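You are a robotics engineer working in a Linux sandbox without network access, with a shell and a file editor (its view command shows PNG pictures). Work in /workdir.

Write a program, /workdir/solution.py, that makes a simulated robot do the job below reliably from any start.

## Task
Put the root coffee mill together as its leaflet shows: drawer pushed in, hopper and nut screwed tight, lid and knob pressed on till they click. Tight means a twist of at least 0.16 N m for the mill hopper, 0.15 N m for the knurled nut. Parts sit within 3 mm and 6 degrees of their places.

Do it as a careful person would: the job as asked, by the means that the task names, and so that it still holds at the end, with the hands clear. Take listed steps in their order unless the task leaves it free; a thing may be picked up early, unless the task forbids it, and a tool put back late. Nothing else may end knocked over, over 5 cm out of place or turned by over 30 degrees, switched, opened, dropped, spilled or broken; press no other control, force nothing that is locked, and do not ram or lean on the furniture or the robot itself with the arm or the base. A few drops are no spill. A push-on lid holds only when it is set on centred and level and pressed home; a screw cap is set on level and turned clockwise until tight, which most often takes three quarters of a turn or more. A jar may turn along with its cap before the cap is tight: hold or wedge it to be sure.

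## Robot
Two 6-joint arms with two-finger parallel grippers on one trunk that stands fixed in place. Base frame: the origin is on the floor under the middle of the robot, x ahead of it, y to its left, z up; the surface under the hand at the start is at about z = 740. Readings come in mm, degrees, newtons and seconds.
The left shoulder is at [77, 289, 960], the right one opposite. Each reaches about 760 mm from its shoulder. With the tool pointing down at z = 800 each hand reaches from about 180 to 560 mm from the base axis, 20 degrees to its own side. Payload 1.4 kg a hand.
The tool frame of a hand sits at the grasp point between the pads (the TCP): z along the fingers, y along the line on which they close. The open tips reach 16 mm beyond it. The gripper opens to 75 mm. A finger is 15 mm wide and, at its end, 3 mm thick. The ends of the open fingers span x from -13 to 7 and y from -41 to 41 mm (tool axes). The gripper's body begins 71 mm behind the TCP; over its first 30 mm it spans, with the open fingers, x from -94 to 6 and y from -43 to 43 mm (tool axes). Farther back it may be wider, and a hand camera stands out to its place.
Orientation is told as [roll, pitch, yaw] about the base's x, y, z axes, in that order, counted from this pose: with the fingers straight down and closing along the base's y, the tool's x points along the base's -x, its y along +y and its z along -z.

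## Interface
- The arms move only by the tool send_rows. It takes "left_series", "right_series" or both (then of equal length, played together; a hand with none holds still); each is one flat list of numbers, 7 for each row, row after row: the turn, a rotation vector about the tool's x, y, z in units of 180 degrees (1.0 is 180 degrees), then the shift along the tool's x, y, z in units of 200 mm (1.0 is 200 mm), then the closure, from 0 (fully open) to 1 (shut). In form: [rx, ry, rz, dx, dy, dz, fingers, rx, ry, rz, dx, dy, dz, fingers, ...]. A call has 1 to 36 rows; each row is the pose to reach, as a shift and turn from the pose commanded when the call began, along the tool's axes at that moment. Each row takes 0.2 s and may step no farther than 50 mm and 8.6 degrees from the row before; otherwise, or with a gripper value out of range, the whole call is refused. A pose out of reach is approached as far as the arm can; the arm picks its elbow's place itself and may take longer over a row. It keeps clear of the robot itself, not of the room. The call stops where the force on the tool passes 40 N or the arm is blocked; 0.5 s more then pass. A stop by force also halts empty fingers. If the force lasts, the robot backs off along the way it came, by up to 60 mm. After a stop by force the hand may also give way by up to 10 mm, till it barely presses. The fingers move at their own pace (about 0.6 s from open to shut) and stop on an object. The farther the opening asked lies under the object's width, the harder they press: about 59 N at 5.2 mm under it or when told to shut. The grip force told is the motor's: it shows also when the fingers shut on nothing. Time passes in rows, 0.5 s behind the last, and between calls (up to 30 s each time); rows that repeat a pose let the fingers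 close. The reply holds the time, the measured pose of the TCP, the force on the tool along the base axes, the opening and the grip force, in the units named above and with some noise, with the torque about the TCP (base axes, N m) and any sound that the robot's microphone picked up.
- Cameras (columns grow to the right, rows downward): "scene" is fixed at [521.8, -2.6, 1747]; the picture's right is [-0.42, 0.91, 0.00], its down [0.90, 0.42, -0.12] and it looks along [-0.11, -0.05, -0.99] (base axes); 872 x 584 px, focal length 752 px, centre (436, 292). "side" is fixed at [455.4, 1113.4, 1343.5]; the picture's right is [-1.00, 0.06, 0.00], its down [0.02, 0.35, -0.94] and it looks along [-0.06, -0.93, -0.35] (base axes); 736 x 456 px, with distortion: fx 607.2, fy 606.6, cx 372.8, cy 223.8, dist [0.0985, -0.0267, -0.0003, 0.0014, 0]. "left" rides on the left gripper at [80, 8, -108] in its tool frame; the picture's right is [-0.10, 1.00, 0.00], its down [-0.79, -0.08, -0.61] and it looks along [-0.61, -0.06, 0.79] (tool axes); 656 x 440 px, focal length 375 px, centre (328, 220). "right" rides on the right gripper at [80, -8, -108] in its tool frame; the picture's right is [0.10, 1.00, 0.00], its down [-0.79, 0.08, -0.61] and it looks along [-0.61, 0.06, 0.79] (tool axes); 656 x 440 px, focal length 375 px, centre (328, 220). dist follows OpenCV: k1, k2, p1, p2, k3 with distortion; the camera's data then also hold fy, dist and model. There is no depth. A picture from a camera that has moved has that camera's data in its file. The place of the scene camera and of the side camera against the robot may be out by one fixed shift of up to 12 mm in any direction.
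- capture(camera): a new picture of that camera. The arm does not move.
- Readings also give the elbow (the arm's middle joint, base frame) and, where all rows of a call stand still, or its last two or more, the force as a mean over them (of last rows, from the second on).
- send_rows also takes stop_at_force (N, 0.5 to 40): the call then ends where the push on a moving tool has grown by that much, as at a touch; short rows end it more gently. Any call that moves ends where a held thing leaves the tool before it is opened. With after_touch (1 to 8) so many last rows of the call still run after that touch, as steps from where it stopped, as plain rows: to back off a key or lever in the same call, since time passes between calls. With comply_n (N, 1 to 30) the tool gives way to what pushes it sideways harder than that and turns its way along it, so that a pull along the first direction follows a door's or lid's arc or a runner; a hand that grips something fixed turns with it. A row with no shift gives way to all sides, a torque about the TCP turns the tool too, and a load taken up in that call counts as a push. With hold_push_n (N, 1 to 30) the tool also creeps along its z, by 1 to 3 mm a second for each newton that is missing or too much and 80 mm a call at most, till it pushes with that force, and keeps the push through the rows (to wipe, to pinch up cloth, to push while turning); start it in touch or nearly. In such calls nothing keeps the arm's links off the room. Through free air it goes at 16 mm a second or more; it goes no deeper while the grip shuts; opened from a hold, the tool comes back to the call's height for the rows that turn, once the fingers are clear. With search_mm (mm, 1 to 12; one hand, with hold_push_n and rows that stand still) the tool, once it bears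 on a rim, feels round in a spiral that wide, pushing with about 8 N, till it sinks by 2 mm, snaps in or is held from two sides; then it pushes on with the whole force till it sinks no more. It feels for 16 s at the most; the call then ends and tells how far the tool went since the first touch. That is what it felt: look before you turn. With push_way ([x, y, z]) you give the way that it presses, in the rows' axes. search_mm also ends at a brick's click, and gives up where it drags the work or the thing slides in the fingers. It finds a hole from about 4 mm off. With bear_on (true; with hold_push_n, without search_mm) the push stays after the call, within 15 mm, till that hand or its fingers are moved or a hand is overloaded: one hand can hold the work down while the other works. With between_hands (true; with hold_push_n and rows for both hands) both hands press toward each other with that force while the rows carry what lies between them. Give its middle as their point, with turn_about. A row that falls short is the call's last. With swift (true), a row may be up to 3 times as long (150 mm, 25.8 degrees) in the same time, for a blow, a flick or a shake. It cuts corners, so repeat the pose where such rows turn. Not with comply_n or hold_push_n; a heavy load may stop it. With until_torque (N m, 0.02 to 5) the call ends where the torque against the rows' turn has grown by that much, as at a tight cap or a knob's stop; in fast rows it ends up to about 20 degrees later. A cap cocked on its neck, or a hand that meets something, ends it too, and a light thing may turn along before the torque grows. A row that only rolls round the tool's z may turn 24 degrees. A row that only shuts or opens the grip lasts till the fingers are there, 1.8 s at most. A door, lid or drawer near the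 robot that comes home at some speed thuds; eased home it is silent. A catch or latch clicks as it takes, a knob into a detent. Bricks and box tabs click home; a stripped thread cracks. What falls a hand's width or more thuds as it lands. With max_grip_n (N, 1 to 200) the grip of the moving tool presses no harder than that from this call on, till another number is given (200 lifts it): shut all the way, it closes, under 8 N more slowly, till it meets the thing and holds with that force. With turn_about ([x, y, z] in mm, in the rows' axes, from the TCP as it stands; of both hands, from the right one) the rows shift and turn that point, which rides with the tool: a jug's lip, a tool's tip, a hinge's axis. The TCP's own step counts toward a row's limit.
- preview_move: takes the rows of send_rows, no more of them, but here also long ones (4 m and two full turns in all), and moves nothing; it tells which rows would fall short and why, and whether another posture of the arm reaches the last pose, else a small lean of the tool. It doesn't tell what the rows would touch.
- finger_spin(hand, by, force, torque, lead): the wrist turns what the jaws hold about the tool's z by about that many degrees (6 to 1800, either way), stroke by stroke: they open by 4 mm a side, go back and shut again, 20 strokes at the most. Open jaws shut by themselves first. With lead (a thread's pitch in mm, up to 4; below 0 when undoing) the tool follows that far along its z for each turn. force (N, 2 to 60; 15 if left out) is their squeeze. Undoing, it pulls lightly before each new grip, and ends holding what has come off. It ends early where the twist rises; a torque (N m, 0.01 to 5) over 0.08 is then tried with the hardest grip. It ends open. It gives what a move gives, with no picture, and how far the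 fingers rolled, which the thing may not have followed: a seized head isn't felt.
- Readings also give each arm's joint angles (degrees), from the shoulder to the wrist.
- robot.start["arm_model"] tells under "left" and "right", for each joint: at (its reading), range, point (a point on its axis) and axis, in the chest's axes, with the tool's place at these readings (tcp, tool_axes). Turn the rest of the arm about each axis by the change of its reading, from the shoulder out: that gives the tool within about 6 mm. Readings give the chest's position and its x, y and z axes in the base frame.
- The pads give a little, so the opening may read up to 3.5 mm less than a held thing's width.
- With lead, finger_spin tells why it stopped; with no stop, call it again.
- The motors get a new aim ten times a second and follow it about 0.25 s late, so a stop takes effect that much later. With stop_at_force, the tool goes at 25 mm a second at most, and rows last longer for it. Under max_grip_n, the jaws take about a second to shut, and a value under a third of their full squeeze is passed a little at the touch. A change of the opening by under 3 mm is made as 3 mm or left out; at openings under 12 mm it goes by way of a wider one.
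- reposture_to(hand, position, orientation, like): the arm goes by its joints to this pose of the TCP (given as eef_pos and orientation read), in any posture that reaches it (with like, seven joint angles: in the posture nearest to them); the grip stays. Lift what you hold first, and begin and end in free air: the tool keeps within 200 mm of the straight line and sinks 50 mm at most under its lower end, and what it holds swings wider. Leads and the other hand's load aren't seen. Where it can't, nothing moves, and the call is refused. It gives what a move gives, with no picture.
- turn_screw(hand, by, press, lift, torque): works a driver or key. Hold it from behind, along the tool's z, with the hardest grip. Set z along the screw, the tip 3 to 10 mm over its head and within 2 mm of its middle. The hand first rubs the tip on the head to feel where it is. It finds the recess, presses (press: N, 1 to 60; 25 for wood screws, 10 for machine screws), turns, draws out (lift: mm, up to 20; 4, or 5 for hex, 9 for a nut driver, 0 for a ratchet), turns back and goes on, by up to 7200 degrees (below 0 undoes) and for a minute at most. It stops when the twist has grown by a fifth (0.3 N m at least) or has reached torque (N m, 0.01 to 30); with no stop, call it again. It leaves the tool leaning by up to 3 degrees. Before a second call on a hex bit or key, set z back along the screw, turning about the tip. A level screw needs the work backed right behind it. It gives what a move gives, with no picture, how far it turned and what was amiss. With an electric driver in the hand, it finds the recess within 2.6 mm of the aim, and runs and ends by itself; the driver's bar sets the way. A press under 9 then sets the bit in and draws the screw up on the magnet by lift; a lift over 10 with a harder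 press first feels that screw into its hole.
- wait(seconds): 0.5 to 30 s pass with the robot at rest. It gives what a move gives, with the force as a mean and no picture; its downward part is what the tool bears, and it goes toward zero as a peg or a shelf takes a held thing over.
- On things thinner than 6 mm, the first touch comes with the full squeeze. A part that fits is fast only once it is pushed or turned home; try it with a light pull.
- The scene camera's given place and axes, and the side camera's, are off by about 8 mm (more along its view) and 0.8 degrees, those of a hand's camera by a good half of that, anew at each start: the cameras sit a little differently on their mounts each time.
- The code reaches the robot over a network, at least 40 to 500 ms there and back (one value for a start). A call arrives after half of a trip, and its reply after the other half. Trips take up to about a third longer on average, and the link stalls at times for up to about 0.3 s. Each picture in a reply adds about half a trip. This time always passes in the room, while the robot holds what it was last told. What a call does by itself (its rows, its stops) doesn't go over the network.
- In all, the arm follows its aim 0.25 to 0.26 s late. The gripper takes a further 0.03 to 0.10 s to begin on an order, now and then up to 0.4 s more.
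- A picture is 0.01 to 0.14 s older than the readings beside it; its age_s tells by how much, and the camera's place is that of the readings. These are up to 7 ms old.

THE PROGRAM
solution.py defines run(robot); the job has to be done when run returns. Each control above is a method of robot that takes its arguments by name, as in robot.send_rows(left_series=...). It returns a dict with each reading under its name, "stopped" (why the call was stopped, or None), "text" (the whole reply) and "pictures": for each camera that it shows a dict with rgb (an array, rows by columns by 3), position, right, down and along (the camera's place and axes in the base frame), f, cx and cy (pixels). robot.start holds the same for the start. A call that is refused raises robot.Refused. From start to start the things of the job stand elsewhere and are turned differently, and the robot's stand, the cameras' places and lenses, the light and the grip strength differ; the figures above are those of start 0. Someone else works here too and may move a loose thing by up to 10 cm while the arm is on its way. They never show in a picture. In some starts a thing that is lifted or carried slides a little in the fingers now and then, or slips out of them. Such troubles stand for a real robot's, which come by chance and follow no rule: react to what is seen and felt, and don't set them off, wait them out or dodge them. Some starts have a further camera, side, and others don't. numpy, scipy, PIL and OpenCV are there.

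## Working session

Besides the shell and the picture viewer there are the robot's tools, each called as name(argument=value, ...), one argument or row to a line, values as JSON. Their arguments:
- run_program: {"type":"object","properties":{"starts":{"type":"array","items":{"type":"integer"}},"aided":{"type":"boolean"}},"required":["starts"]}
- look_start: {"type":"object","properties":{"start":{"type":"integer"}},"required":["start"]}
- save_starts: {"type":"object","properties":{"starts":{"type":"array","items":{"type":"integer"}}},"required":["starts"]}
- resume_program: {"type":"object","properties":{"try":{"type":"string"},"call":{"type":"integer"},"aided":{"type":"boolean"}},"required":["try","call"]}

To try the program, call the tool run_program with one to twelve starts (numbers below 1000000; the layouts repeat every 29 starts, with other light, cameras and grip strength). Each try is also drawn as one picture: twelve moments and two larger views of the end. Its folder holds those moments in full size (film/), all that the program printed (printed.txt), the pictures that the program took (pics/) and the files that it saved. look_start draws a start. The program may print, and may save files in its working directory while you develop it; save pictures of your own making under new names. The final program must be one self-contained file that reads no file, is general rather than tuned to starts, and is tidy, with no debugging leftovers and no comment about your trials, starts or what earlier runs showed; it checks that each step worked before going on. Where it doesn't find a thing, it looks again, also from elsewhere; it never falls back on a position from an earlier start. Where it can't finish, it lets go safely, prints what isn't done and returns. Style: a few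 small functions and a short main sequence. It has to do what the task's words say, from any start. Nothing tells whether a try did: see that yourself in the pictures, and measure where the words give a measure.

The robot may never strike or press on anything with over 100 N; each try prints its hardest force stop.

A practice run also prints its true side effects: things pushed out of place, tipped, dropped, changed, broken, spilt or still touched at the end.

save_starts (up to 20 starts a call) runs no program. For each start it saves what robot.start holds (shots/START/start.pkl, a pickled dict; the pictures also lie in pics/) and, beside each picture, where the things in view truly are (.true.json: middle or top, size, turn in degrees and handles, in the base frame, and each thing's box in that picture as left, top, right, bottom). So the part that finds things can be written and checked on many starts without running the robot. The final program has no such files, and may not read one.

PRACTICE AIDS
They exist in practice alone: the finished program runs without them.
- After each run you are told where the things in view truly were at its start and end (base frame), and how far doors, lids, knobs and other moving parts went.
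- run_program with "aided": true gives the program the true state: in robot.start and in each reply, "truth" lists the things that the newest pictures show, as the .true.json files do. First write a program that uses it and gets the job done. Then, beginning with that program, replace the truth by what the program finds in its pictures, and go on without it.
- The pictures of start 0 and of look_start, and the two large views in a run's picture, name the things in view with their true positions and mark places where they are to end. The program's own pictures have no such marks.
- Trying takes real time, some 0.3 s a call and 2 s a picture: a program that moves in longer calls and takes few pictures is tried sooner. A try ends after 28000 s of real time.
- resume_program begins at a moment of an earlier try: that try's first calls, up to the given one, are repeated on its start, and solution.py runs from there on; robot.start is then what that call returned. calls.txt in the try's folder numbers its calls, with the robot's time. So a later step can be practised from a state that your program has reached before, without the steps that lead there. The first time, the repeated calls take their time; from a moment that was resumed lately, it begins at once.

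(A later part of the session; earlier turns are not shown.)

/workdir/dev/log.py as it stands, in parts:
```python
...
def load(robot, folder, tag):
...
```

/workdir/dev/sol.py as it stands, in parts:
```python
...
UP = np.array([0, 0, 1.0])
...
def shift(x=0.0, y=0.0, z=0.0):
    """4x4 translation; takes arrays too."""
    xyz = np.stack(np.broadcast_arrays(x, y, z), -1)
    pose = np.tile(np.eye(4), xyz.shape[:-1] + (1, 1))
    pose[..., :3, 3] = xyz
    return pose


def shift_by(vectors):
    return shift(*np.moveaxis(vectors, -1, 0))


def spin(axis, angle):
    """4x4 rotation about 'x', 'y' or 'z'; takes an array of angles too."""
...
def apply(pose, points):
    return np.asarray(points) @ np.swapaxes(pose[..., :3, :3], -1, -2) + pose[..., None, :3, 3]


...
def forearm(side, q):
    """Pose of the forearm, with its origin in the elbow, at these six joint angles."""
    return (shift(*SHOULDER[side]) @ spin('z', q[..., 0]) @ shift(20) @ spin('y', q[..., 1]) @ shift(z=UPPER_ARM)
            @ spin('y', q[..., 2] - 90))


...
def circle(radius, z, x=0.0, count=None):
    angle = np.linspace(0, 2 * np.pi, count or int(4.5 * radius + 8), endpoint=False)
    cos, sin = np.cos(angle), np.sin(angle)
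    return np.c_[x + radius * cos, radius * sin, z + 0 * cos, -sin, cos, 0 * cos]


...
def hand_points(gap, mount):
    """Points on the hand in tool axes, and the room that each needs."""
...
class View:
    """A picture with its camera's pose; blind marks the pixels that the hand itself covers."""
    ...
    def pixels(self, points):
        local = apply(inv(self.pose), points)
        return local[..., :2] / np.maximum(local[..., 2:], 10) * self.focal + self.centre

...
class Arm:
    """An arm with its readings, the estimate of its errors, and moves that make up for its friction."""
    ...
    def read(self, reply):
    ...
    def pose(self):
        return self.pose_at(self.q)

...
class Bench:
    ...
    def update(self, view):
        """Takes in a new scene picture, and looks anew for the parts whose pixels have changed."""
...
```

```bash
cd /workdir; cat > /tmp/t.py <<'E'
import sys; sys.path.insert(0,'/workdir/dev'); import ck,rd,cv2,numpy as np
np.set_printoptions(precision=0,suppress=True,linewidth=170)
for run,tag,ns in (('041_start56','2',(98,100,102,116)),('041_start20','5',(308,310,311,312,315)),('037_start18','4',(216,218,219))):
    G,h=ck.get(run,tag); globals().update(G); b=h.bench; a=h.arms[1]
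    L=rd.load('/workdir/runs/'+run,False); print(run,'mill',b.mill[:3,3],'trunk',b.trunk[:3,3],'leaf',b.leaflet[:3,3])
    for n in ns:
        if 'right_eef_pos' not in L[n][2]: continue
        a.read(L[n][2]); q=a.q+a.errors[:6]; F=shift_by(a.errors[6:9])@forearm('right',q); E=F@shift(245,0,60)@spin('y',q[3]-90)
        top=b.mill[:3,3]+168*UP
        print(n,'q',a.q,'tcp',a.pose[:3,3],'fa end',E[:3,3],'spindle top in link4',apply(inv(E),[top])[0],'in forearm',apply(inv(F),[top])[0], 'leaf d',apply(inv(b.leaflet),[E[:3,3]])[0], 'leant' in L[n][2]['text'])
im=cv2.imread('/workdir/start0/pics/000_side.png'); print(im.shape)
import pickle; st=pickle.load(open('/workdir/shots/0/start.pkl','rb')); pc=st['pictures']['side']; v=View(pc); im=pc['rgb'].copy(); z=4
import types
a=Arm(types.SimpleNamespace(start=st),'left'); F=forearm('left',a.q); E=F@shift(245,0,60)@spin('y',a.q[3]-90); u0=v.pixels(E[None,:3,3])[0]
M=np.array([[z,0,450-z*u0[0]],[0,z,300-z*u0[1]]]); im=cv2.warpAffine(im,M,(1000,900),flags=cv2.INTER_CUBIC)
for P,c in ((apply(E,[(0,0,0),(0,0,-74),(50,0,-74),(100,0,-74),(50,0,0)]),(255,0,255)),(apply(F,[(x,0,40) for x in range(0,250,30)]),(0,255,0)),(apply(a.pose,hand_points(75,a.mount)[0]),(255,255,0))):
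    for u in v.pixels(P)*z+M[:,2]: cv2.circle(im,tuple(map(int,u)),3,c,-1)
cv2.imwrite('/tmp/a.png',im[...,::-1])
E
OMP_NUM_THREADS=1 python3 /tmp/t.py
```

```text
Traceback (most recent call last):
  File "/tmp/t.py", line 5, in <module>
    L=rd.load('/workdir/runs/'+run,False); print(run,'mill',b.mill[:3,3],'trunk',b.trunk[:3,3],'leaf',b.leaflet[:3,3])
              ~~~~~~~~~~~~~~~~^~~~
TypeError: can only concatenate str (not "function") to str
```

View /tmp/a.png

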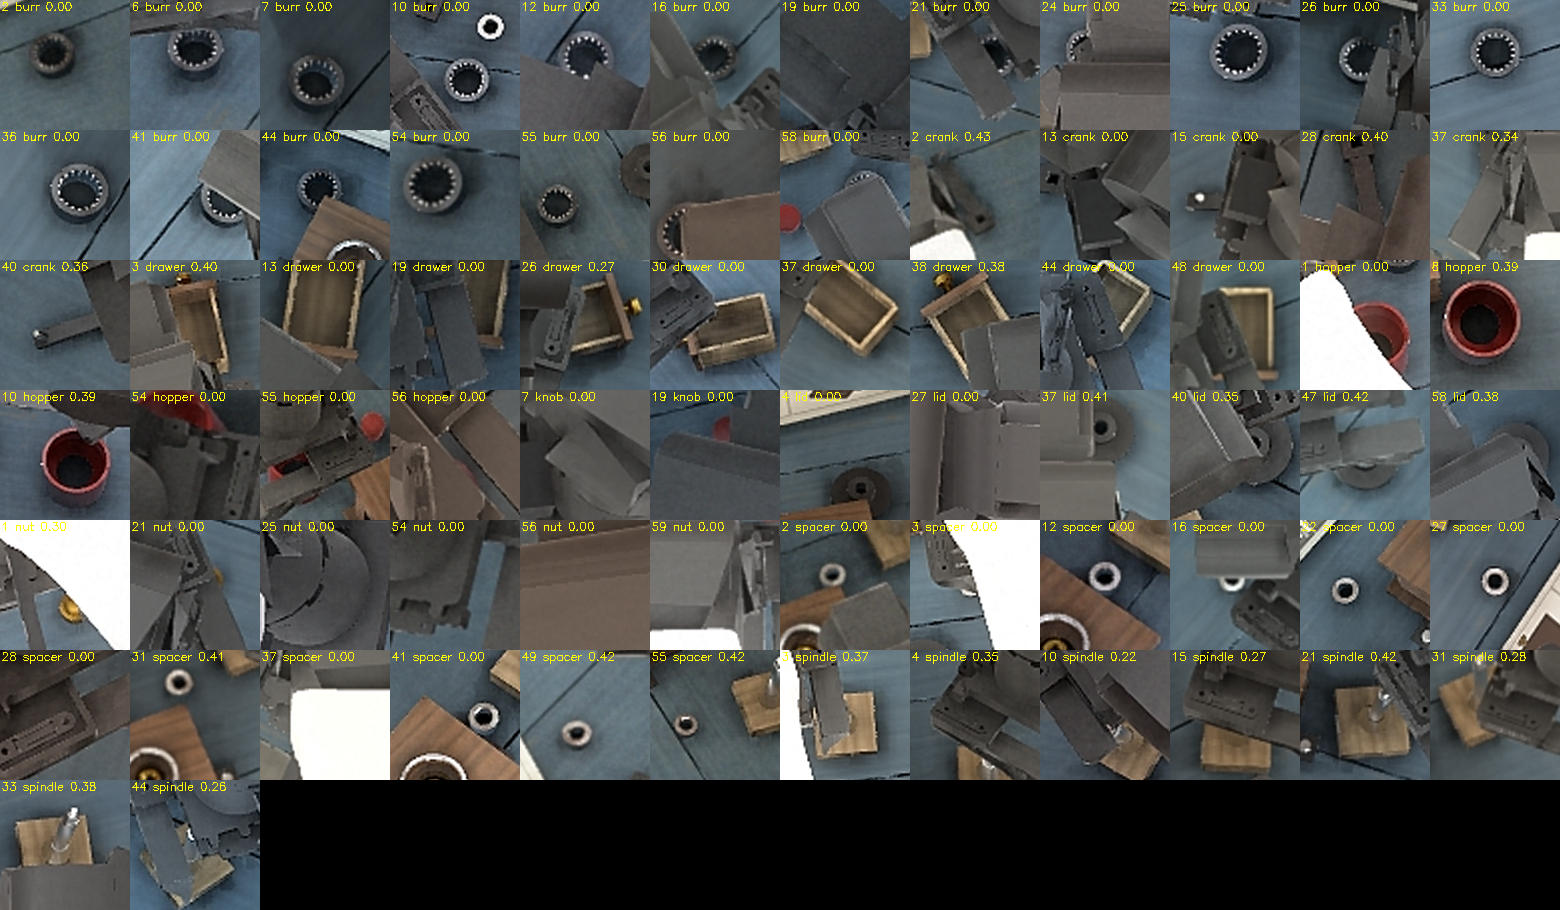

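```bash
cd /workdir; ls; wc -l src/*; ls runs | tail -15; cat /tmp/t.py
```

```text
dev
pics
runs
shots
solution.py
src
start0
   135 src/1_geometry.py
   211 src/2_shapes.py
   260 src/3_vision.py
   235 src/4_arm.py
   274 src/5_bench.py
   440 src/6_plan.py
   387 src/7_hands.py
   384 src/8_job.py
  2326 total
038_start7
039_start7
040_start7
041_start13
041_start20
041_start22
041_start28
041_start41
041_start44
041_start53
041_start56
041_start60
041_start62
041_start67
041_start7
import sys; sys.path.insert(0,'/workdir/dev'); import ck,rd,cv2,numpy as np
np.set_printoptions(precision=0,suppress=True,linewidth=170)
for run,tag,ns in (('041_start56','2',(98,100,102,116)),('041_start20','5',(308,310,311,312,315)),('037_start18','4',(216,218,219))):
    G,h=ck.get(run,tag); globals().update(G); b=h.bench; a=h.arms[1]
    L=rd.load('/workdir/runs/'+run,False); print(run,'mill',b.mill[:3,3],'trunk',b.trunk[:3,3],'leaf',b.leaflet[:3,3])
    for n in ns:
        if 'right_eef_pos' not in L[n][2]: continue
        a.read(L[n][2]); q=a.q+a.errors[:6]; F=shift_by(a.errors[6:9])@forearm('right',q); E=F@shift(245,0,60)@spin('y',q[3]-90)
        top=b.mill[:3,3]+168*UP
        print(n,'q',a.q,'tcp',a.pose[:3,3],'fa end',E[:3,3],'spindle top in link4',apply(inv(E),[top])[0],'in forearm',apply(inv(F),[top])[0], 'leaf d',apply(inv(b.leaflet),[E[:3,3]])[0], 'leant' in L[n][2]['text'])
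im=cv2.imread('/workdir/start0/pics/000_side.png'); print(im.shape)
import pickle; st=pickle.load(open('/workdir/shots/0/start.pkl','rb')); pc=st['pictures']['side']; v=View(pc); im=pc['rgb'].copy(); z=4
import types
a=Arm(types.SimpleNamespace(start=st),'left'); F=forearm('left',a.q); E=F@shift(245,0,60)@spin('y',a.q[3]-90); u0=v.pixels(E[None,:3,3])[0]
M=np.array([[z,0,450-z*u0[0]],[0,z,300-z*u0[1]]]); im=cv2.warpAffine(im,M,(1000,900),flags=cv2.INTER_CUBIC)
for P,c in ((apply(E,[(0,0,0),(0,0,-74),(50,0,-74),(100,0,-74),(50,0,0)]),(255,0,255)),(apply(F,[(x,0,40) for x in range(0,250,30)]),(0,255,0)),(apply(a.pose,hand_points(75,a.mount)[0]),(255,255,0))):
    for u in v.pixels(P)*z+M[:,2]: cv2.circle(im,tuple(map(int,u)),3,c,-1)
cv2.imwrite('/tmp/a.png',im[...,::-1])
```

```bash
cd /workdir; cat src/1_geometry.py src/2_shapes.py
```

```text
"""Assembles the root coffee mill.

The scene camera finds the mill and its parts. The hand cameras fit edge models of them, which
also tells how far each arm truly is from its readings. Lengths are in mm, angles in degrees.
"""
from collections import Counter
from contextlib import suppress
from copy import copy
from dataclasses import dataclass, replace
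from itertools import product
from operator import itemgetter

import cv2
import numpy as np
from numpy.linalg import inv, norm
from scipy.spatial.transform import Rotation

TABLE = 740.0
UP = np.array([0, 0, 1.0])
first = itemgetter(0)


class Trouble(Exception):
    """A step did not work."""


class OutOfReach(Trouble):
    """There is no way for an arm to look at a place."""


# ---------------------------------------------------------------- frames and kinematics

def shift(x=0.0, y=0.0, z=0.0):
    """4x4 translation; takes arrays too."""
    xyz = np.stack(np.broadcast_arrays(x, y, z), -1)
    pose = np.tile(np.eye(4), xyz.shape[:-1] + (1, 1))
    pose[..., :3, 3] = xyz
    return pose


def shift_by(vectors):
    return shift(*np.moveaxis(vectors, -1, 0))


def spin(axis, angle):
    """4x4 rotation about 'x', 'y' or 'z'; takes an array of angles too."""
    i, j = {'x': (1, 2), 'y': (2, 0), 'z': (0, 1)}[axis]
    angle = np.radians(angle)
    pose = np.tile(np.eye(4), angle.shape + (1, 1))
    pose[..., i, i] = pose[..., j, j] = np.cos(angle)
    pose[..., j, i], pose[..., i, j] = np.sin(angle), -np.sin(angle)
    return pose


def from_vector(vector):
    """Pose from a shift and a rotation vector."""
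    pose = shift(*vector[:3])
    pose[:3, :3] = Rotation.from_rotvec(vector[3:], degrees=True).as_matrix()
    return pose


def to_vector(pose):
    return np.concatenate([pose[..., :3, 3], Rotation.from_matrix(pose[..., :3, :3]).as_rotvec(degrees=True)], -1)


def difference(goal, pose):
    """Shift and turn from a pose to a goal, in base axes."""
    return np.concatenate([(goal - pose)[..., :3, 3], to_vector(goal @ inv(pose))[..., 3:]], -1)


def apply(pose, points):
    return np.asarray(points) @ np.swapaxes(pose[..., :3, :3], -1, -2) + pose[..., None, :3, 3]


def upright(x, y, z=TABLE, yaw=0.0):
    return shift(x, y, z) @ spin('z', yaw)


def bearing(vector):
    return np.degrees(np.arctan2(vector[..., 1], vector[..., 0]))


def yaw_of(pose):
    return bearing(pose[..., :2, 0])


def tilt_of(pose):
    return np.degrees(np.arccos(np.clip(pose[..., 2, 2], -1, 1)))


def stands(pose):
    return tilt_of(pose) < 25


def wrap(angle, period=360):
    return (angle + period / 2) % period - period / 2


DOWN = spin('y', 180)
SHOULDER = {'left': np.array([60.0, 300.0, 960.0]), 'right': np.array([60.0, -300.0, 960.0])}
UPPER_ARM, FOREARM, STRAIGHT_ELBOW = 264.0, np.hypot(245, 60), 13.76
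WRIST, WRIST_TO_TCP = 74.1, shift(44, 0, 166.2)
JOINT_LOW = np.array([-140, -80, 26, -87, -87, -117])    # with a straighter elbow, friction reads as a large force
JOINT_HIGH = np.array([140, 115, 170, 87, 87, 117])


def forearm(side, q):
    """Pose of the forearm, with its origin in the elbow, at these six joint angles."""
    return (shift(*SHOULDER[side]) @ spin('z', q[..., 0]) @ shift(20) @ spin('y', q[..., 1]) @ shift(z=UPPER_ARM)
            @ spin('y', q[..., 2] - 90))


def forward(side, q):
    """TCP pose at these six joint angles."""
    return (forearm(side, q) @ shift(245, 0, 60) @ spin('y', q[..., 3] - 90) @ shift(z=-WRIST)
            @ spin('x', q[..., 4]) @ spin('z', -q[..., 5]) @ DOWN @ WRIST_TO_TCP)


def inverse(side, pose):
    """Joint angles for TCP poses; an elbow under STRAIGHT_ELBOW tells how far a pose is out of reach."""
    wrist = (pose @ inv(WRIST_TO_TCP))[..., :3, 3] - SHOULDER[side]
    base = bearing(wrist)
    local = spin('z', -base) @ pose
    lean = np.arctan2(local[..., 0, 2], -local[..., 2, 2])
    out = norm(wrist[..., :2], axis=-1) - 20 - WRIST * np.sin(lean)
    up = wrist[..., 2] + WRIST * np.cos(lean)
    cosine = (out ** 2 + up ** 2 - UPPER_ARM ** 2 - FOREARM ** 2) / (2 * UPPER_ARM * FOREARM)
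    bend = np.arccos(np.clip(cosine, -1, 1))
    shoulder = np.degrees(np.arctan2(out, up) - np.arctan2(FOREARM * np.sin(bend), UPPER_ARM + FOREARM * np.cos(bend)))
    elbow = np.degrees(bend) + STRAIGHT_ELBOW - 100 * np.maximum(cosine - 1, 0)
    hand = spin('y', np.degrees(lean)) @ local
    return np.stack([base, shoulder, elbow, 180 - shoulder - elbow - np.degrees(lean),
                     np.degrees(np.arcsin(np.clip(local[..., 1, 2], -1, 1))),
                     np.degrees(np.arctan2(hand[..., 0, 1], -hand[..., 0, 0]))], -1)


# ---------------------------------------------------------------- shapes of the things

@dataclass
class Box:
    colour: str
    x: tuple
    y: tuple
    z: tuple

    def corners(self):
        return np.array([(x, y, z) for x in self.x for y in self.y for z in self.z], float)

    def hides(self, points, rays):
        low, high = np.array([self.x, self.y, self.z]).T
        a, b = (low + 0.12 - points) / rays, (high - 0.12 - points) / rays
        return np.maximum(np.minimum(a, b).max(1), 0) < np.minimum(np.maximum(a, b).min(1), 1)

    def holds(self, points):
        low, high = np.array([self.x, self.y, self.z]).T
        return ((points > low) & (points < high)).all(1)

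    def distance(self, points):
        low, high = np.array([self.x, self.y, self.z]).T
        return signed_distance(np.maximum(low - points, points - high))

    def edges(self, eye):
        corners = self.corners()
        return [line(corners[i], corners[i | bit]) for bit in (1, 2, 4) for i in range(8) if not i & bit]


@dataclass
class Round:
    """A cylinder, tube or cone about z. rims names its sharp circles: b(ottom), t(op), h(ole), u(nderside's hole)."""
    colour: str
    z: tuple
    radius: tuple
    rims: str = ''
    hole: float = 0.0
    x: float = 0.0

    def corners(self):
        return np.vstack([circle(r, z, self.x, 24)[:, :3] for r, z in zip(self.radius, self.z)])

    def hides(self, points, rays):
        flat, along = points[:, :2] - (self.x, 0), rays[:, :2]
        a, b = ((z - points[:, 2]) / rays[:, 2] for z in (self.z[0] + 0.12, self.z[1] - 0.12))
        enter, leave = np.maximum(np.minimum(a, b), 0), np.minimum(np.maximum(a, b), 1)
        nearest = np.clip(-(flat * along).sum(1) / (along ** 2).sum(1), enter, np.maximum(enter, leave))
        hit, widest = False, 0
        for t in (nearest, enter, leave):
            radius = norm(flat + along * t[:, None], axis=1)
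            hit |= radius < np.interp(points[:, 2] + t * rays[:, 2], self.z, self.radius) - 0.2
            widest = np.maximum(widest, radius)
        return (enter < leave) & hit & (widest > self.hole + 0.12)

    def distance(self, points):
        x, y, z = points.T
        return signed_distance(np.c_[np.hypot(x - self.x, y) - max(self.radius),
                                     np.maximum(self.z[0] - z, z - self.z[1])])

    def edges(self, eye):
        (z0, z1), (r0, r1) = self.z, self.radius
        rims = {'b': (r0, z0), 't': (r1, z1), 'h': (self.hole, z1), 'u': (self.hole, z0)}
        found = [circle(*rims[rim], self.x) for rim in self.rims]
        cosine = (r0 + (r1 - r0) * (eye[2] - z0) / (z1 - z0)) / np.hypot(eye[0] - self.x, eye[1])
        for sign in (-1, 1) if abs(cosine) < 1 else ():
            angle = np.arctan2(eye[1], eye[0] - self.x) + sign * np.arccos(cosine)
            ends = [(self.x + r * np.cos(angle), r * np.sin(angle), z) for r, z in zip(self.radius, self.z)]
            found.append(line(*ends))
        return found


@dataclass
class Placed:
    """A whole shape as one solid of a larger shape."""
    shape: list
    pose: np.ndarray

    def hides(self, points, rays):
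        return hidden(points, (points + rays)[0], [(self.shape, self.pose)])

    def edges(self, eye):
        edges = outline(self.shape, apply(inv(self.pose), [eye])[0])
        return [np.c_[apply(self.pose, edges[:, :3]), edges[:, 3:] @ self.pose[:3, :3].T]]


def signed_distance(beyond):
    return norm(np.maximum(beyond, 0), axis=1) + np.minimum(beyond.max(1), 0)


def corners_of(shape):
    return np.vstack([solid.corners() for solid in shape])


def middle_of(shape):
    corners = corners_of(shape)
    return (corners.min(0) + corners.max(0)) / 2


def resting(shape, place, turns):
    """Poses of a shape that rests on the table with its middle over a place, turned like these poses."""
    poses = shift_by(-turns[..., :3, 3]) @ turns @ shift_by(-middle_of(shape))
    return shift(*place[:2], TABLE - apply(poses, corners_of(shape))[..., 2].min(-1)) @ poses


def line(a, b, step=1.5):
    """Points along a line, each with its direction."""
    a, b = np.array(a, float), np.array(b, float)
    count = max(2, int(norm(b - a) / step))
    points = a + np.outer((np.arange(count) + 0.5) / count, b - a)
    return np.c_[points, np.tile((b - a) / norm(b - a), (count, 1))]


def circle(radius, z, x=0.0, count=None):
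    angle = np.linspace(0, 2 * np.pi, count or int(4.5 * radius + 8), endpoint=False)
    cos, sin = np.cos(angle), np.sin(angle)
    return np.c_[x + radius * cos, radius * sin, z + 0 * cos, -sin, cos, 0 * cos]


def lathe(colour, profile):
    """A smooth body from (z, radius) pairs."""
    return [Round(colour, (z0, z1), (r0, r1)) for (z0, r0), (z1, r1) in zip(profile, profile[1:])]


def hidden(points, eye, things):
    """Which points the (shape, pose) pairs hide from the eye."""
    result = np.zeros(len(points), bool)
    for shape, pose in things:
        local = apply(inv(pose), points)
        rays = apply(inv(pose), [eye]) - local + 1e-7
        for solid in shape:
            result |= solid.hides(local, rays)
    return result


def outline(shape, eye):
    """Edge points of a shape with their directions; seams between flush boxes are left out."""
    boxes = [solid for solid in shape if isinstance(solid, Box)]
    found = [edge for solid in shape if not isinstance(solid, Box) for edge in solid.edges(eye)]
    if boxes:
        edges = np.vstack([edge for box in boxes for edge in box.edges(eye)])
        a, b = np.roll(edges[:, 3:], 1, 1) * 0.05, np.roll(edges[:, 3:], 2, 1) * 0.05
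        filled = sum(np.any([box.holds(edges[:, :3] + step) for box in boxes], 0).astype(int)
                     for step in (a + b, a - b, b - a, -a - b))
        found.append(edges[filled % 2 == 1])
    return np.vstack(found)


BODY = [Box('wood', (-53.9, 53.9), (-53.9, 53.9), (0, 7.6)), Box('wood', (-44, 44), (-26, 26), (7.6, 11.2)),
        Box('wood', (-44, 44), (-44, -26), (7.6, 70.4)), Box('wood', (-44, 44), (26, 44), (7.6, 70.4)),
        Box('wood', (-44, -34), (-26, 26), (11.2, 45.2)), Box('wood', (-44, 44), (-26, 26), (45.2, 70.4)),
        Box('wood', (44, 44.2), (-25.3, 25.3), (52, 63.7)), Box('wood', (-50, 50), (-50, 50), (70.4, 80)),
        Round('steel', (80, 87.9), (23.05, 23.05), 'th', 19.2)]
LUGS = [Box('iron', (-11, 11), (-75, -53), (0, 2)), Box('iron', (-11, 11), (53, 75), (0, 2))]
BLOCK = [Box('wood', (-28, 28), (-28, 28), (0, 16.7))]
LEAFLET, LEAFLET_LEAN = [Box('paper', (-150, 0), (-210, 210), (0, 320))], spin('y', -34)
TRUNK = [Box('dark', (-410, 410), (-100, 140), (0, 153)), *(Round('dark', (153, 280), (58, 58), x=x) for x in (-300, 300))]
TRUNK_POSE = upright(60, 0, yaw=90)
PARKED_ARMS = [Box('dark', y, (-170, 60), (150, 560)) for y in ((-720, -230), (230, 720))]
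PIN = 65.5    # from the spindle to the crank's pin
TEETH = 18    # of the burr
SHAPES = {
    'drawer': [Box('wood', (-49, 25.2), (-25, -21.5), (0, 30)), Box('wood', (-49, 25.2), (21.5, 25), (0, 30)),
               Box('wood', (-49, -45.2), (-21.5, 21.5), (0, 30)), Box('wood', (-45.2, 25.2), (-21.5, 21.5), (0, 3.5)),
               Box('wood', (25.2, 31.7), (-29, 29), (0, 35.6)), Round('gold', (13, 23), (6.5, 6.5), x=42)],
    'spindle': [Round('steel', (0, 16.4), (4, 4), 'b'), Round('steel', (16.4, 34), (12.3, 7.3), 'bt'),
                Round('steel', (34, 89.3), (6, 6), 'bt'), Box('steel', (-3.6, 3.6), (-3.6, 3.6), (89.3, 95.4)),
                Round('steel', (96.2, 102.3), (2.9, 2.9), 'b'), Round('steel', (102.3, 103.5), (2.9, 2), 't')],
    'burr': [Round('iron', (0, 16), (18.9, 18.9), 'bthu', 14.9)],
    'hopper': [Round('red', (0, 20), (29, 29), 'bu', 23.3), Round('red', (20, 50), (29, 29), 'th', 26)],
    'lid': [Round('iron', (0, 4.7), (25.6, 25.6), 'bu', 22), Round('iron', (4.7, 8.7), (29, 29), 'btu', 6.3),
            Round('iron', (8.7, 17.7), (13, 13), 'bth', 6.3)],
    'spacer': [Round('steel', (0, 9), (11.1, 11.1), 'bthu', 7.1)],
    'crank': [Box('iron', (-10, -3.85), (-10, 10), (0, 7.8)), Box('iron', (3.85, 10), (-10, 10), (0, 7.8)),
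              Box('iron', (-3.85, 3.85), (-10, -3.85), (0, 7.8)), Box('iron', (-3.85, 3.85), (3.85, 10), (0, 7.8)),
              Box('iron', (10, 74), (-6.2, 6.2), (0.9, 6.9)), Round('steel', (6.9, 22), (3, 3), 'b', x=PIN),
              Round('steel', (22, 25.5), (3, 2), 't', x=PIN)],
    'nut': [Round('gold', (0, 10.8), (12.4, 12.4), 'btu', 3.3), Round('gold', (10.8, 13), (8.9, 7.8), 'b'),
            *lathe('gold', [(13, 7.8), (15.5, 5.6), (17, 1.5)])],
    'knob': [Round('red', (0, 6), (8.7, 10.4), 'bu', 3.3),
             *lathe('red', [(6, 10.4), (12, 12.2), (17, 12.5), (21, 12), (24, 11.4), (27, 9.2), (29.2, 3)])],
}

# One finger as the hand camera sees it, in tool axes, y counted from its pad.
FINGER = np.array([(-46, 2, -30), (-7.9, -0.3, 13.1), (4.6, 0.3, 16.2), (6, 2.6, 15.3), (5.9, 7.5, -11.8),
                   (6.2, 23.2, -50.3), (6.2, 24, -70), (6.2, 0, -70), (-60, 0, -45)])
RAIL = np.array([(x, y, z) for x in (7, -10) for y in (-70, 70) for z in (-56, -90)])
SHUT_HAND = [Box('dark', (-20, 7), (-7, 7), (-5, 16)), Box('dark', (-47, 7), (-16, 16), (-30, -5)),
             Box('dark', (-94, 7), (-25, 25), (-55, -30)), Box('dark', (-94, 7), (-47, 47), (-260, -55)),
             Box('dark', (7, 108), (-25, 25), (-140, -95))]
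FOREARM_POINTS = np.array([(x, 0, 40) for x in range(90, 250, 30)]), 38    # and the room that they need
MOUNT = {side: shift(79.85, 7.95 * sign, -108.2) @ spin('z', 90 + 5.6 * sign) @ spin('x', -37.72)
         for side, sign in (('left', 1), ('right', -1))}


def fingers(gap):
    return [(FINGER + (0, gap / 2, 0)) * (1, sign, 1) for sign in (-1, 1)]


def hand_points(gap, mount):
    """Points on the hand in tool axes, and the room that each needs."""
    levels = np.array([-15, -7, 2, 12, 22, 32, 42, 52])
    front, thick = np.interp(levels, (-15, 30, 52), (-9, -47, -92)), np.interp(levels, (-15, 12, 52), (3.5, 7.5, 24))
    finger = [(x, sign * (gap / 2 + y), -z) for z, far, outer in zip(levels, front, thick) for sign in (-1, 1)
              for x in np.linspace(6, far, int(3 - far / 14)) for y in (0, outer)]
    palm = [(x, y, -71) for x in np.linspace(-94, 6, 7) for y in np.linspace(-45, 45, 7)]
    wrist = [circle(radius, z, -44, 12)[:, :3] for radius, z in ((45, -100), (35, -140), (50, -190), (50, -240))]
    stalk, camera = [(x, 0, -118) for x in range(0, 80, 10)], apply(mount, [(0, 0, -12)])
    groups = (finger, 1.0), (np.vstack([palm, *wrist]), 4.0), (stalk, 10.0), (camera, 25.0)
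    return np.vstack([group for group, _ in groups]), np.concatenate([[room] * len(group) for group, room in groups])
```

```bash
cd /workdir; cat src/4_arm.py
```

```text
# ---------------------------------------------------------------- the arms

ROW_LIMIT = np.array([45.0, 8.0])
STIFFNESS = np.array([80, 80, 80, 10, 10, 10.0])    # N m per radian
# How far the arm may be from its readings: six joint offsets and the shift of its base.
ERROR_SPREAD = np.array([2, 2, 2, 2, 2, 2, 15, 15, 3.0])


def jacobian(function, x):
    """How a pose follows the entries of x, in base axes."""
    return difference(function(x + 1e-3 * np.eye(len(x))), function(x)).T / 1e-3


def step_sizes(poses):
    """Length and turn of each step of a path."""
    steps = to_vector(inv(poses[:-1]) @ poses[1:])
    return np.c_[norm(steps[:, :3], axis=1), norm(steps[:, 3:], axis=1)]


def sag(q):
    """How far the command has to lie beyond the joints to hold them at these angles."""
    upper_arm, hand = np.sin(np.radians([q[..., 1], q[..., 1:4].sum(-1)]))[..., None]
    return upper_arm * (0, -0.66, 0, 0, 0, 0) + hand * (0, 0, 0, -0.5, 0, 0) + (0, 0.15, -0.25, 0.15, 0, 0)


def resample(path, marks, places):
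    return np.stack([np.interp(places, marks, joint) for joint in path.T], -1)


class Arm:
    """An arm with its readings, the estimate of its errors, and moves that make up for its friction."""

    def __init__(self, robot, side):
        self.robot, self.side = robot, side
        self.errors, self.doubt = np.zeros(len(ERROR_SPREAD)), np.diag(ERROR_SPREAD ** 2)
        self.closure, self.mount, self.clicks = 0.0, MOUNT[side], 0
        self.read(robot.start)
        self.seen_at = self.command = self.q
        self.command_doubt, self.cut_short, self.mishaps = 0.1, None, []
        self.other, self.caution = None, np.zeros(6)

    def read(self, reply):
        side = self.side
        sign = 1 if side == 'right' else -1
        q = np.delete(reply[side + '_joint angles'], 2) * (sign, 1, 1, 1, -sign, sign) + (0, 0, 0, 0, 90 * sign, 0)
        follow = jacobian(lambda angles: forward(side, angles), q)[:3]
        missing = reply[side + '_eef_pos'] - forward(side, q)[:3, 3]
        self.q = q + follow.T @ np.linalg.solve(follow @ follow.T + np.eye(3), missing)
        self.gap, self.twist, self.reply = reply[side + '_finger_gap'], reply[side + '_ft_torque'][2], reply
        self.clicks += any(sound in str(reply.get('heard')) for sound in ('snap', 'click'))

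    def pose_at(self, q, errors=None):
        """True TCP pose at these joint readings."""
        errors = self.errors if errors is None else errors
        return shift(*errors[..., 6:9].T) @ forward(self.side, q + errors[..., :6])

    def joints_for(self, poses):
        return inverse(self.side, shift(*-self.errors[6:9]) @ poses) - self.errors[:6]

    @property
    def pose(self):
        return self.pose_at(self.q)

    @property
    def rest(self):
        """The command that keeps the arm where it is."""
        return self.q + sag(self.q)

    @property
    def limits(self):
        """The range of the readings. A joint that truly lies beyond its reading meets its stop earlier."""
        beyond = 1.7 * self.errors[:6]
        return JOINT_LOW + np.maximum(-beyond, 0) + self.caution, JOINT_HIGH - np.maximum(beyond, 0) - self.caution

    def room_to_limits(self, q):
        low, high = self.limits
        return np.minimum(q - low, high - q).min(-1)

    def play(self, aims, **options):
        """Commands joint angles, one row each unless they lie too far apart. Tells why if the call is cut short."""
        aims = np.vstack([self.command, aims])
        marks = np.r_[0, np.cumsum(np.ceil((step_sizes(forward(self.side, aims)) / ROW_LIMIT).max(1) + 1e-6))]
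        poses = forward(self.side, resample(aims, marks, np.arange(marks[-1] + 1)))
        self.command = aims[-1]
        for begin in range(0, len(poses) - 1, 36):
            moves = to_vector(inv(poses[begin]) @ poses[begin + 1:begin + 37])
            rows = np.c_[moves[:, 3:] / 180, moves[:, :3] / 200, np.full(len(moves), self.closure)]
            reply = self.robot.send_rows(**{self.side + '_series': rows.ravel().tolist()}, **options)
            self.read(reply)
            self.other.read(reply)
            if reply['stopped'] or 'out of reach' in reply['text']:
                for arm in (self, self.other) if reply['stopped'] else (self,):
                    arm.command, arm.command_doubt = arm.rest, 4.0
                self.caution[3:] = min(self.caution[3] + 3 * ('at its end' in reply['text']), 12)
                self.cut_short = reply['stopped'] or 'out of reach'
                return self.cut_short
        return None

    def tremor(self, rows):
        """A fading to and fro of the command, about as wide as the joints' friction, which keeps them from sticking."""
        reach = norm(self.pose[:2, 3] - SHOULDER[self.side][:2])
        fading = np.interp(np.arange(rows), (rows - 13, rows - 2, rows - 1), (1.3, 0.9, 0))
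        signs = (-1.0) ** (np.arange(rows)[::-1] + 1 >> 1)
        return np.outer(fading * signs, (0.35, 0.5 + 0.0021 * reach, -0.95, 0.85, 0.75, 0.55))

    def follow(self, path, speed=30.0, free=True):
        """Follows joint angles at so many mm a row. A move that ends free shows where the command truly is."""
        if self.cut_short and not self.play(self.command + self.tremor(10)):
            self.command, self.cut_short = self.rest, None
        path = np.vstack([self.command, path + sag(np.array(path))])
        path = resample(path, np.arange(len(path)), np.linspace(0, len(path) - 1, 4 * len(path) - 3))
        marks = np.r_[0, np.cumsum((step_sizes(forward(self.side, path)) / (speed, speed / 4.5)).max(1) + 1e-6)]
        count = int(marks[-1]) + 2
        pace = np.r_[np.minimum(np.minimum(np.arange(count), np.arange(count)[::-1]) + 1, 3), np.zeros(12)]
        aims = resample(path, marks, marks[-1] * np.cumsum(pace) / pace.sum())
        rows = len(aims) if speed < 15 else 13
        aims[-rows:] += self.tremor(rows)
        if self.play(aims):
            raise Trouble(f'the {self.side} arm did not arrive: {self.cut_short}')
        self.command_doubt += 0.03 ** 2 + (0.005 * abs(path[-1] - path[0]).max()) ** 2
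        if free:
            miss = self.rest - self.command
            self.command_doubt += 0.3 * max(np.mean(miss ** 2) - 0.3 ** 2, 0)
            share = self.command_doubt / (self.command_doubt + 0.3 ** 2)
            self.command, self.command_doubt = self.command + share * miss, (1 - share) * self.command_doubt

    def move(self, goal, point=np.eye(4), speed=8.0, free=True):
        """Moves a frame on the tool straight to a goal."""
        start = self.pose @ point
        way = to_vector(inv(start) @ goal)
        poses = np.array([start @ from_vector(way * share) for share in np.linspace(0.2, 1, 5)])
        path = self.joints_for(poses @ inv(point))
        if self.room_to_limits(path[-1]) < -3:
            raise Trouble(f'a pose is out of reach of the {self.side} arm')
        self.follow(path, speed, free)

    def trunk_overlap(self, pose):
        """How far a TCP pose lies within the zone before the robot's shelf from which it cannot rise straight."""
        return max(230 - pose[0, 3] + self.errors[6], 0) * (pose[2, 3] < 920 and abs(pose[1, 3]) < 450)

    def raised(self, pose, heights, elbow=38):
        """Joint angles with a pose lifted by these heights: off the trunk, and drawn in where the elbow gets too straight."""
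        outward, heights = pose[:2, 3] - SHOULDER[self.side][:2], np.array(heights)[:, None]
        pull = -np.outer(outward / norm(outward), np.arange(0, 300, 2))
        push = np.clip(0.7 * heights, 0, self.trunk_overlap(pose))
        q = self.joints_for(shift(pull[0] + push, pull[1], heights) @ pose)
        elbow = max(min(self.joints_for(pose)[2] - 0.1, elbow), JOINT_LOW[2])
        return np.clip(q[np.arange(len(q)), (q[..., 2] >= elbow).argmax(1)], *self.limits)

    def lift(self, height, over=None):
        """Rises slowly to a height over a pose, by default the present one."""
        over = self.pose if over is None else over
        self.follow(self.raised(over, np.linspace((self.pose - over)[2, 3], height, 6)[1:], 0), speed=8)

    def is_at(self, goal, within, point=np.eye(4)):
        """Whether a frame on the tool is at a goal: sideways, in height and in angle."""
        error = difference(goal, self.pose @ point)
        return norm(error[:2]) < within[0] and abs(error[2]) < within[1] and norm(error[3:]) < within[2]

    def settle(self, goal, within):
        for count in range(4):
            if not self.is_at(goal, within):
                self.move(goal)
            if count and not self.is_at(goal, (8, 12, 6)):
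                self.command_doubt = 4.0
                raise Trouble(f'the {self.side} hand is held up')

    def preload(self, force, point=np.eye(4)):
        """How far the command must lie beyond the joints for a frame on the tool to push with a force."""
        levers = jacobian(lambda q: self.pose_at(q) @ point, self.q)[:3] * np.degrees(1e-3)
        return np.degrees(force @ levers / STIFFNESS)

    def lean(self, force, point):
        """Pushes with a frame on the tool, trembling so that it does not stick."""
        if self.play(self.rest + self.preload(force, point) + self.tremor(12)):
            raise Trouble(f'the {self.side} arm was stopped: {self.cut_short}')

    def relax(self):
        """Takes the strain out of a hand that is in touch."""
        self.play(np.linspace(self.command, self.rest, 4)[1:])

    def set_gap(self, gap, **options):
        self.closure = float(np.clip(1 - gap / 75, 0, 1))
        self.play([self.command] * 2, **options)

    def reluctance(self, poses):
        """A cost for TCP poses that are like those at which something went wrong."""
        return sum(4 * np.exp(-((poses - pose)[..., :3, :] ** 2).sum(-2) @ (12, 12, 12, 60.0 ** -2))
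                   for pose in self.mishaps)

    def look(self):
        """A picture of the hand camera, placed by the present estimate."""
        view = HandView(self.robot.capture(camera=self.side)['pictures'][self.side], self.mount, self.gap)
        view.pose = self.pose @ self.mount
        return view

    def calibrate_camera(self):
        """Finds how the camera sits on the hand from the outline of the fingers."""
        view = View(self.robot.capture(camera=self.side)['pictures'][self.side], MOUNT[self.side])
        edges = np.vstack([line(a, b) for finger in fingers(self.gap) for a, b in zip(finger[:5], finger[1:6])])
        found = fit(view, edges, np.eye(4), spread(4.5, 3, 5.5, 0.25, 0.25, 0.25))
        self.mount = inv(found.pose) @ MOUNT[self.side]
        return found.support

    def appearance(self, pose):
        """How a thing at this pose seems to move with each of the arm's errors."""
        moved = self.pose @ inv(self.pose_at(self.q, self.errors + 1e-3 * np.eye(len(self.errors)))) @ pose
        return to_vector(inv(pose) @ moved).T / 1e-3

    def doubt_of(self, pose):
        follow = self.appearance(pose)
        return follow @ self.doubt @ follow.T

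    def observe(self, view, shape, pose, freedom, others=(), guess=None, least=0.3):
        """Fits a thing that is at this pose but for its freedom, and corrects the errors, the view and that pose.

        Returns None if the picture does not confirm the thing.
        """
        travelled, self.seen_at = min(abs(self.q - self.seen_at).max(), 60), self.q
        self.doubt[:6, :6] += np.eye(6) * (0.07 ** 2 + (0.01 * travelled) ** 2)
        found = fit(view, shape, pose if guess is None else guess, self.doubt_of(pose) + freedom, others)
        if found.support < least:
            return None
        in_tool, start, offset = inv(self.pose) @ found.pose, self.errors, np.zeros(6)
        noise = inv(found.certainty / 3 + 1e-4 * np.eye(6))
        for _ in range(3):
            follow, now = self.appearance(pose), pose @ from_vector(offset)
            gain = inv(follow @ self.doubt @ follow.T + freedom + noise)
            miss = to_vector(inv(now) @ self.pose @ in_tool) + follow @ (self.errors - start) + offset
            self.errors, offset = start + self.doubt @ follow.T @ gain @ miss, freedom @ gain @ miss
        self.doubt -= self.doubt @ follow.T @ gain @ follow @ self.doubt
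        view.pose = self.pose @ self.mount
        return pose @ from_vector(offset)
```

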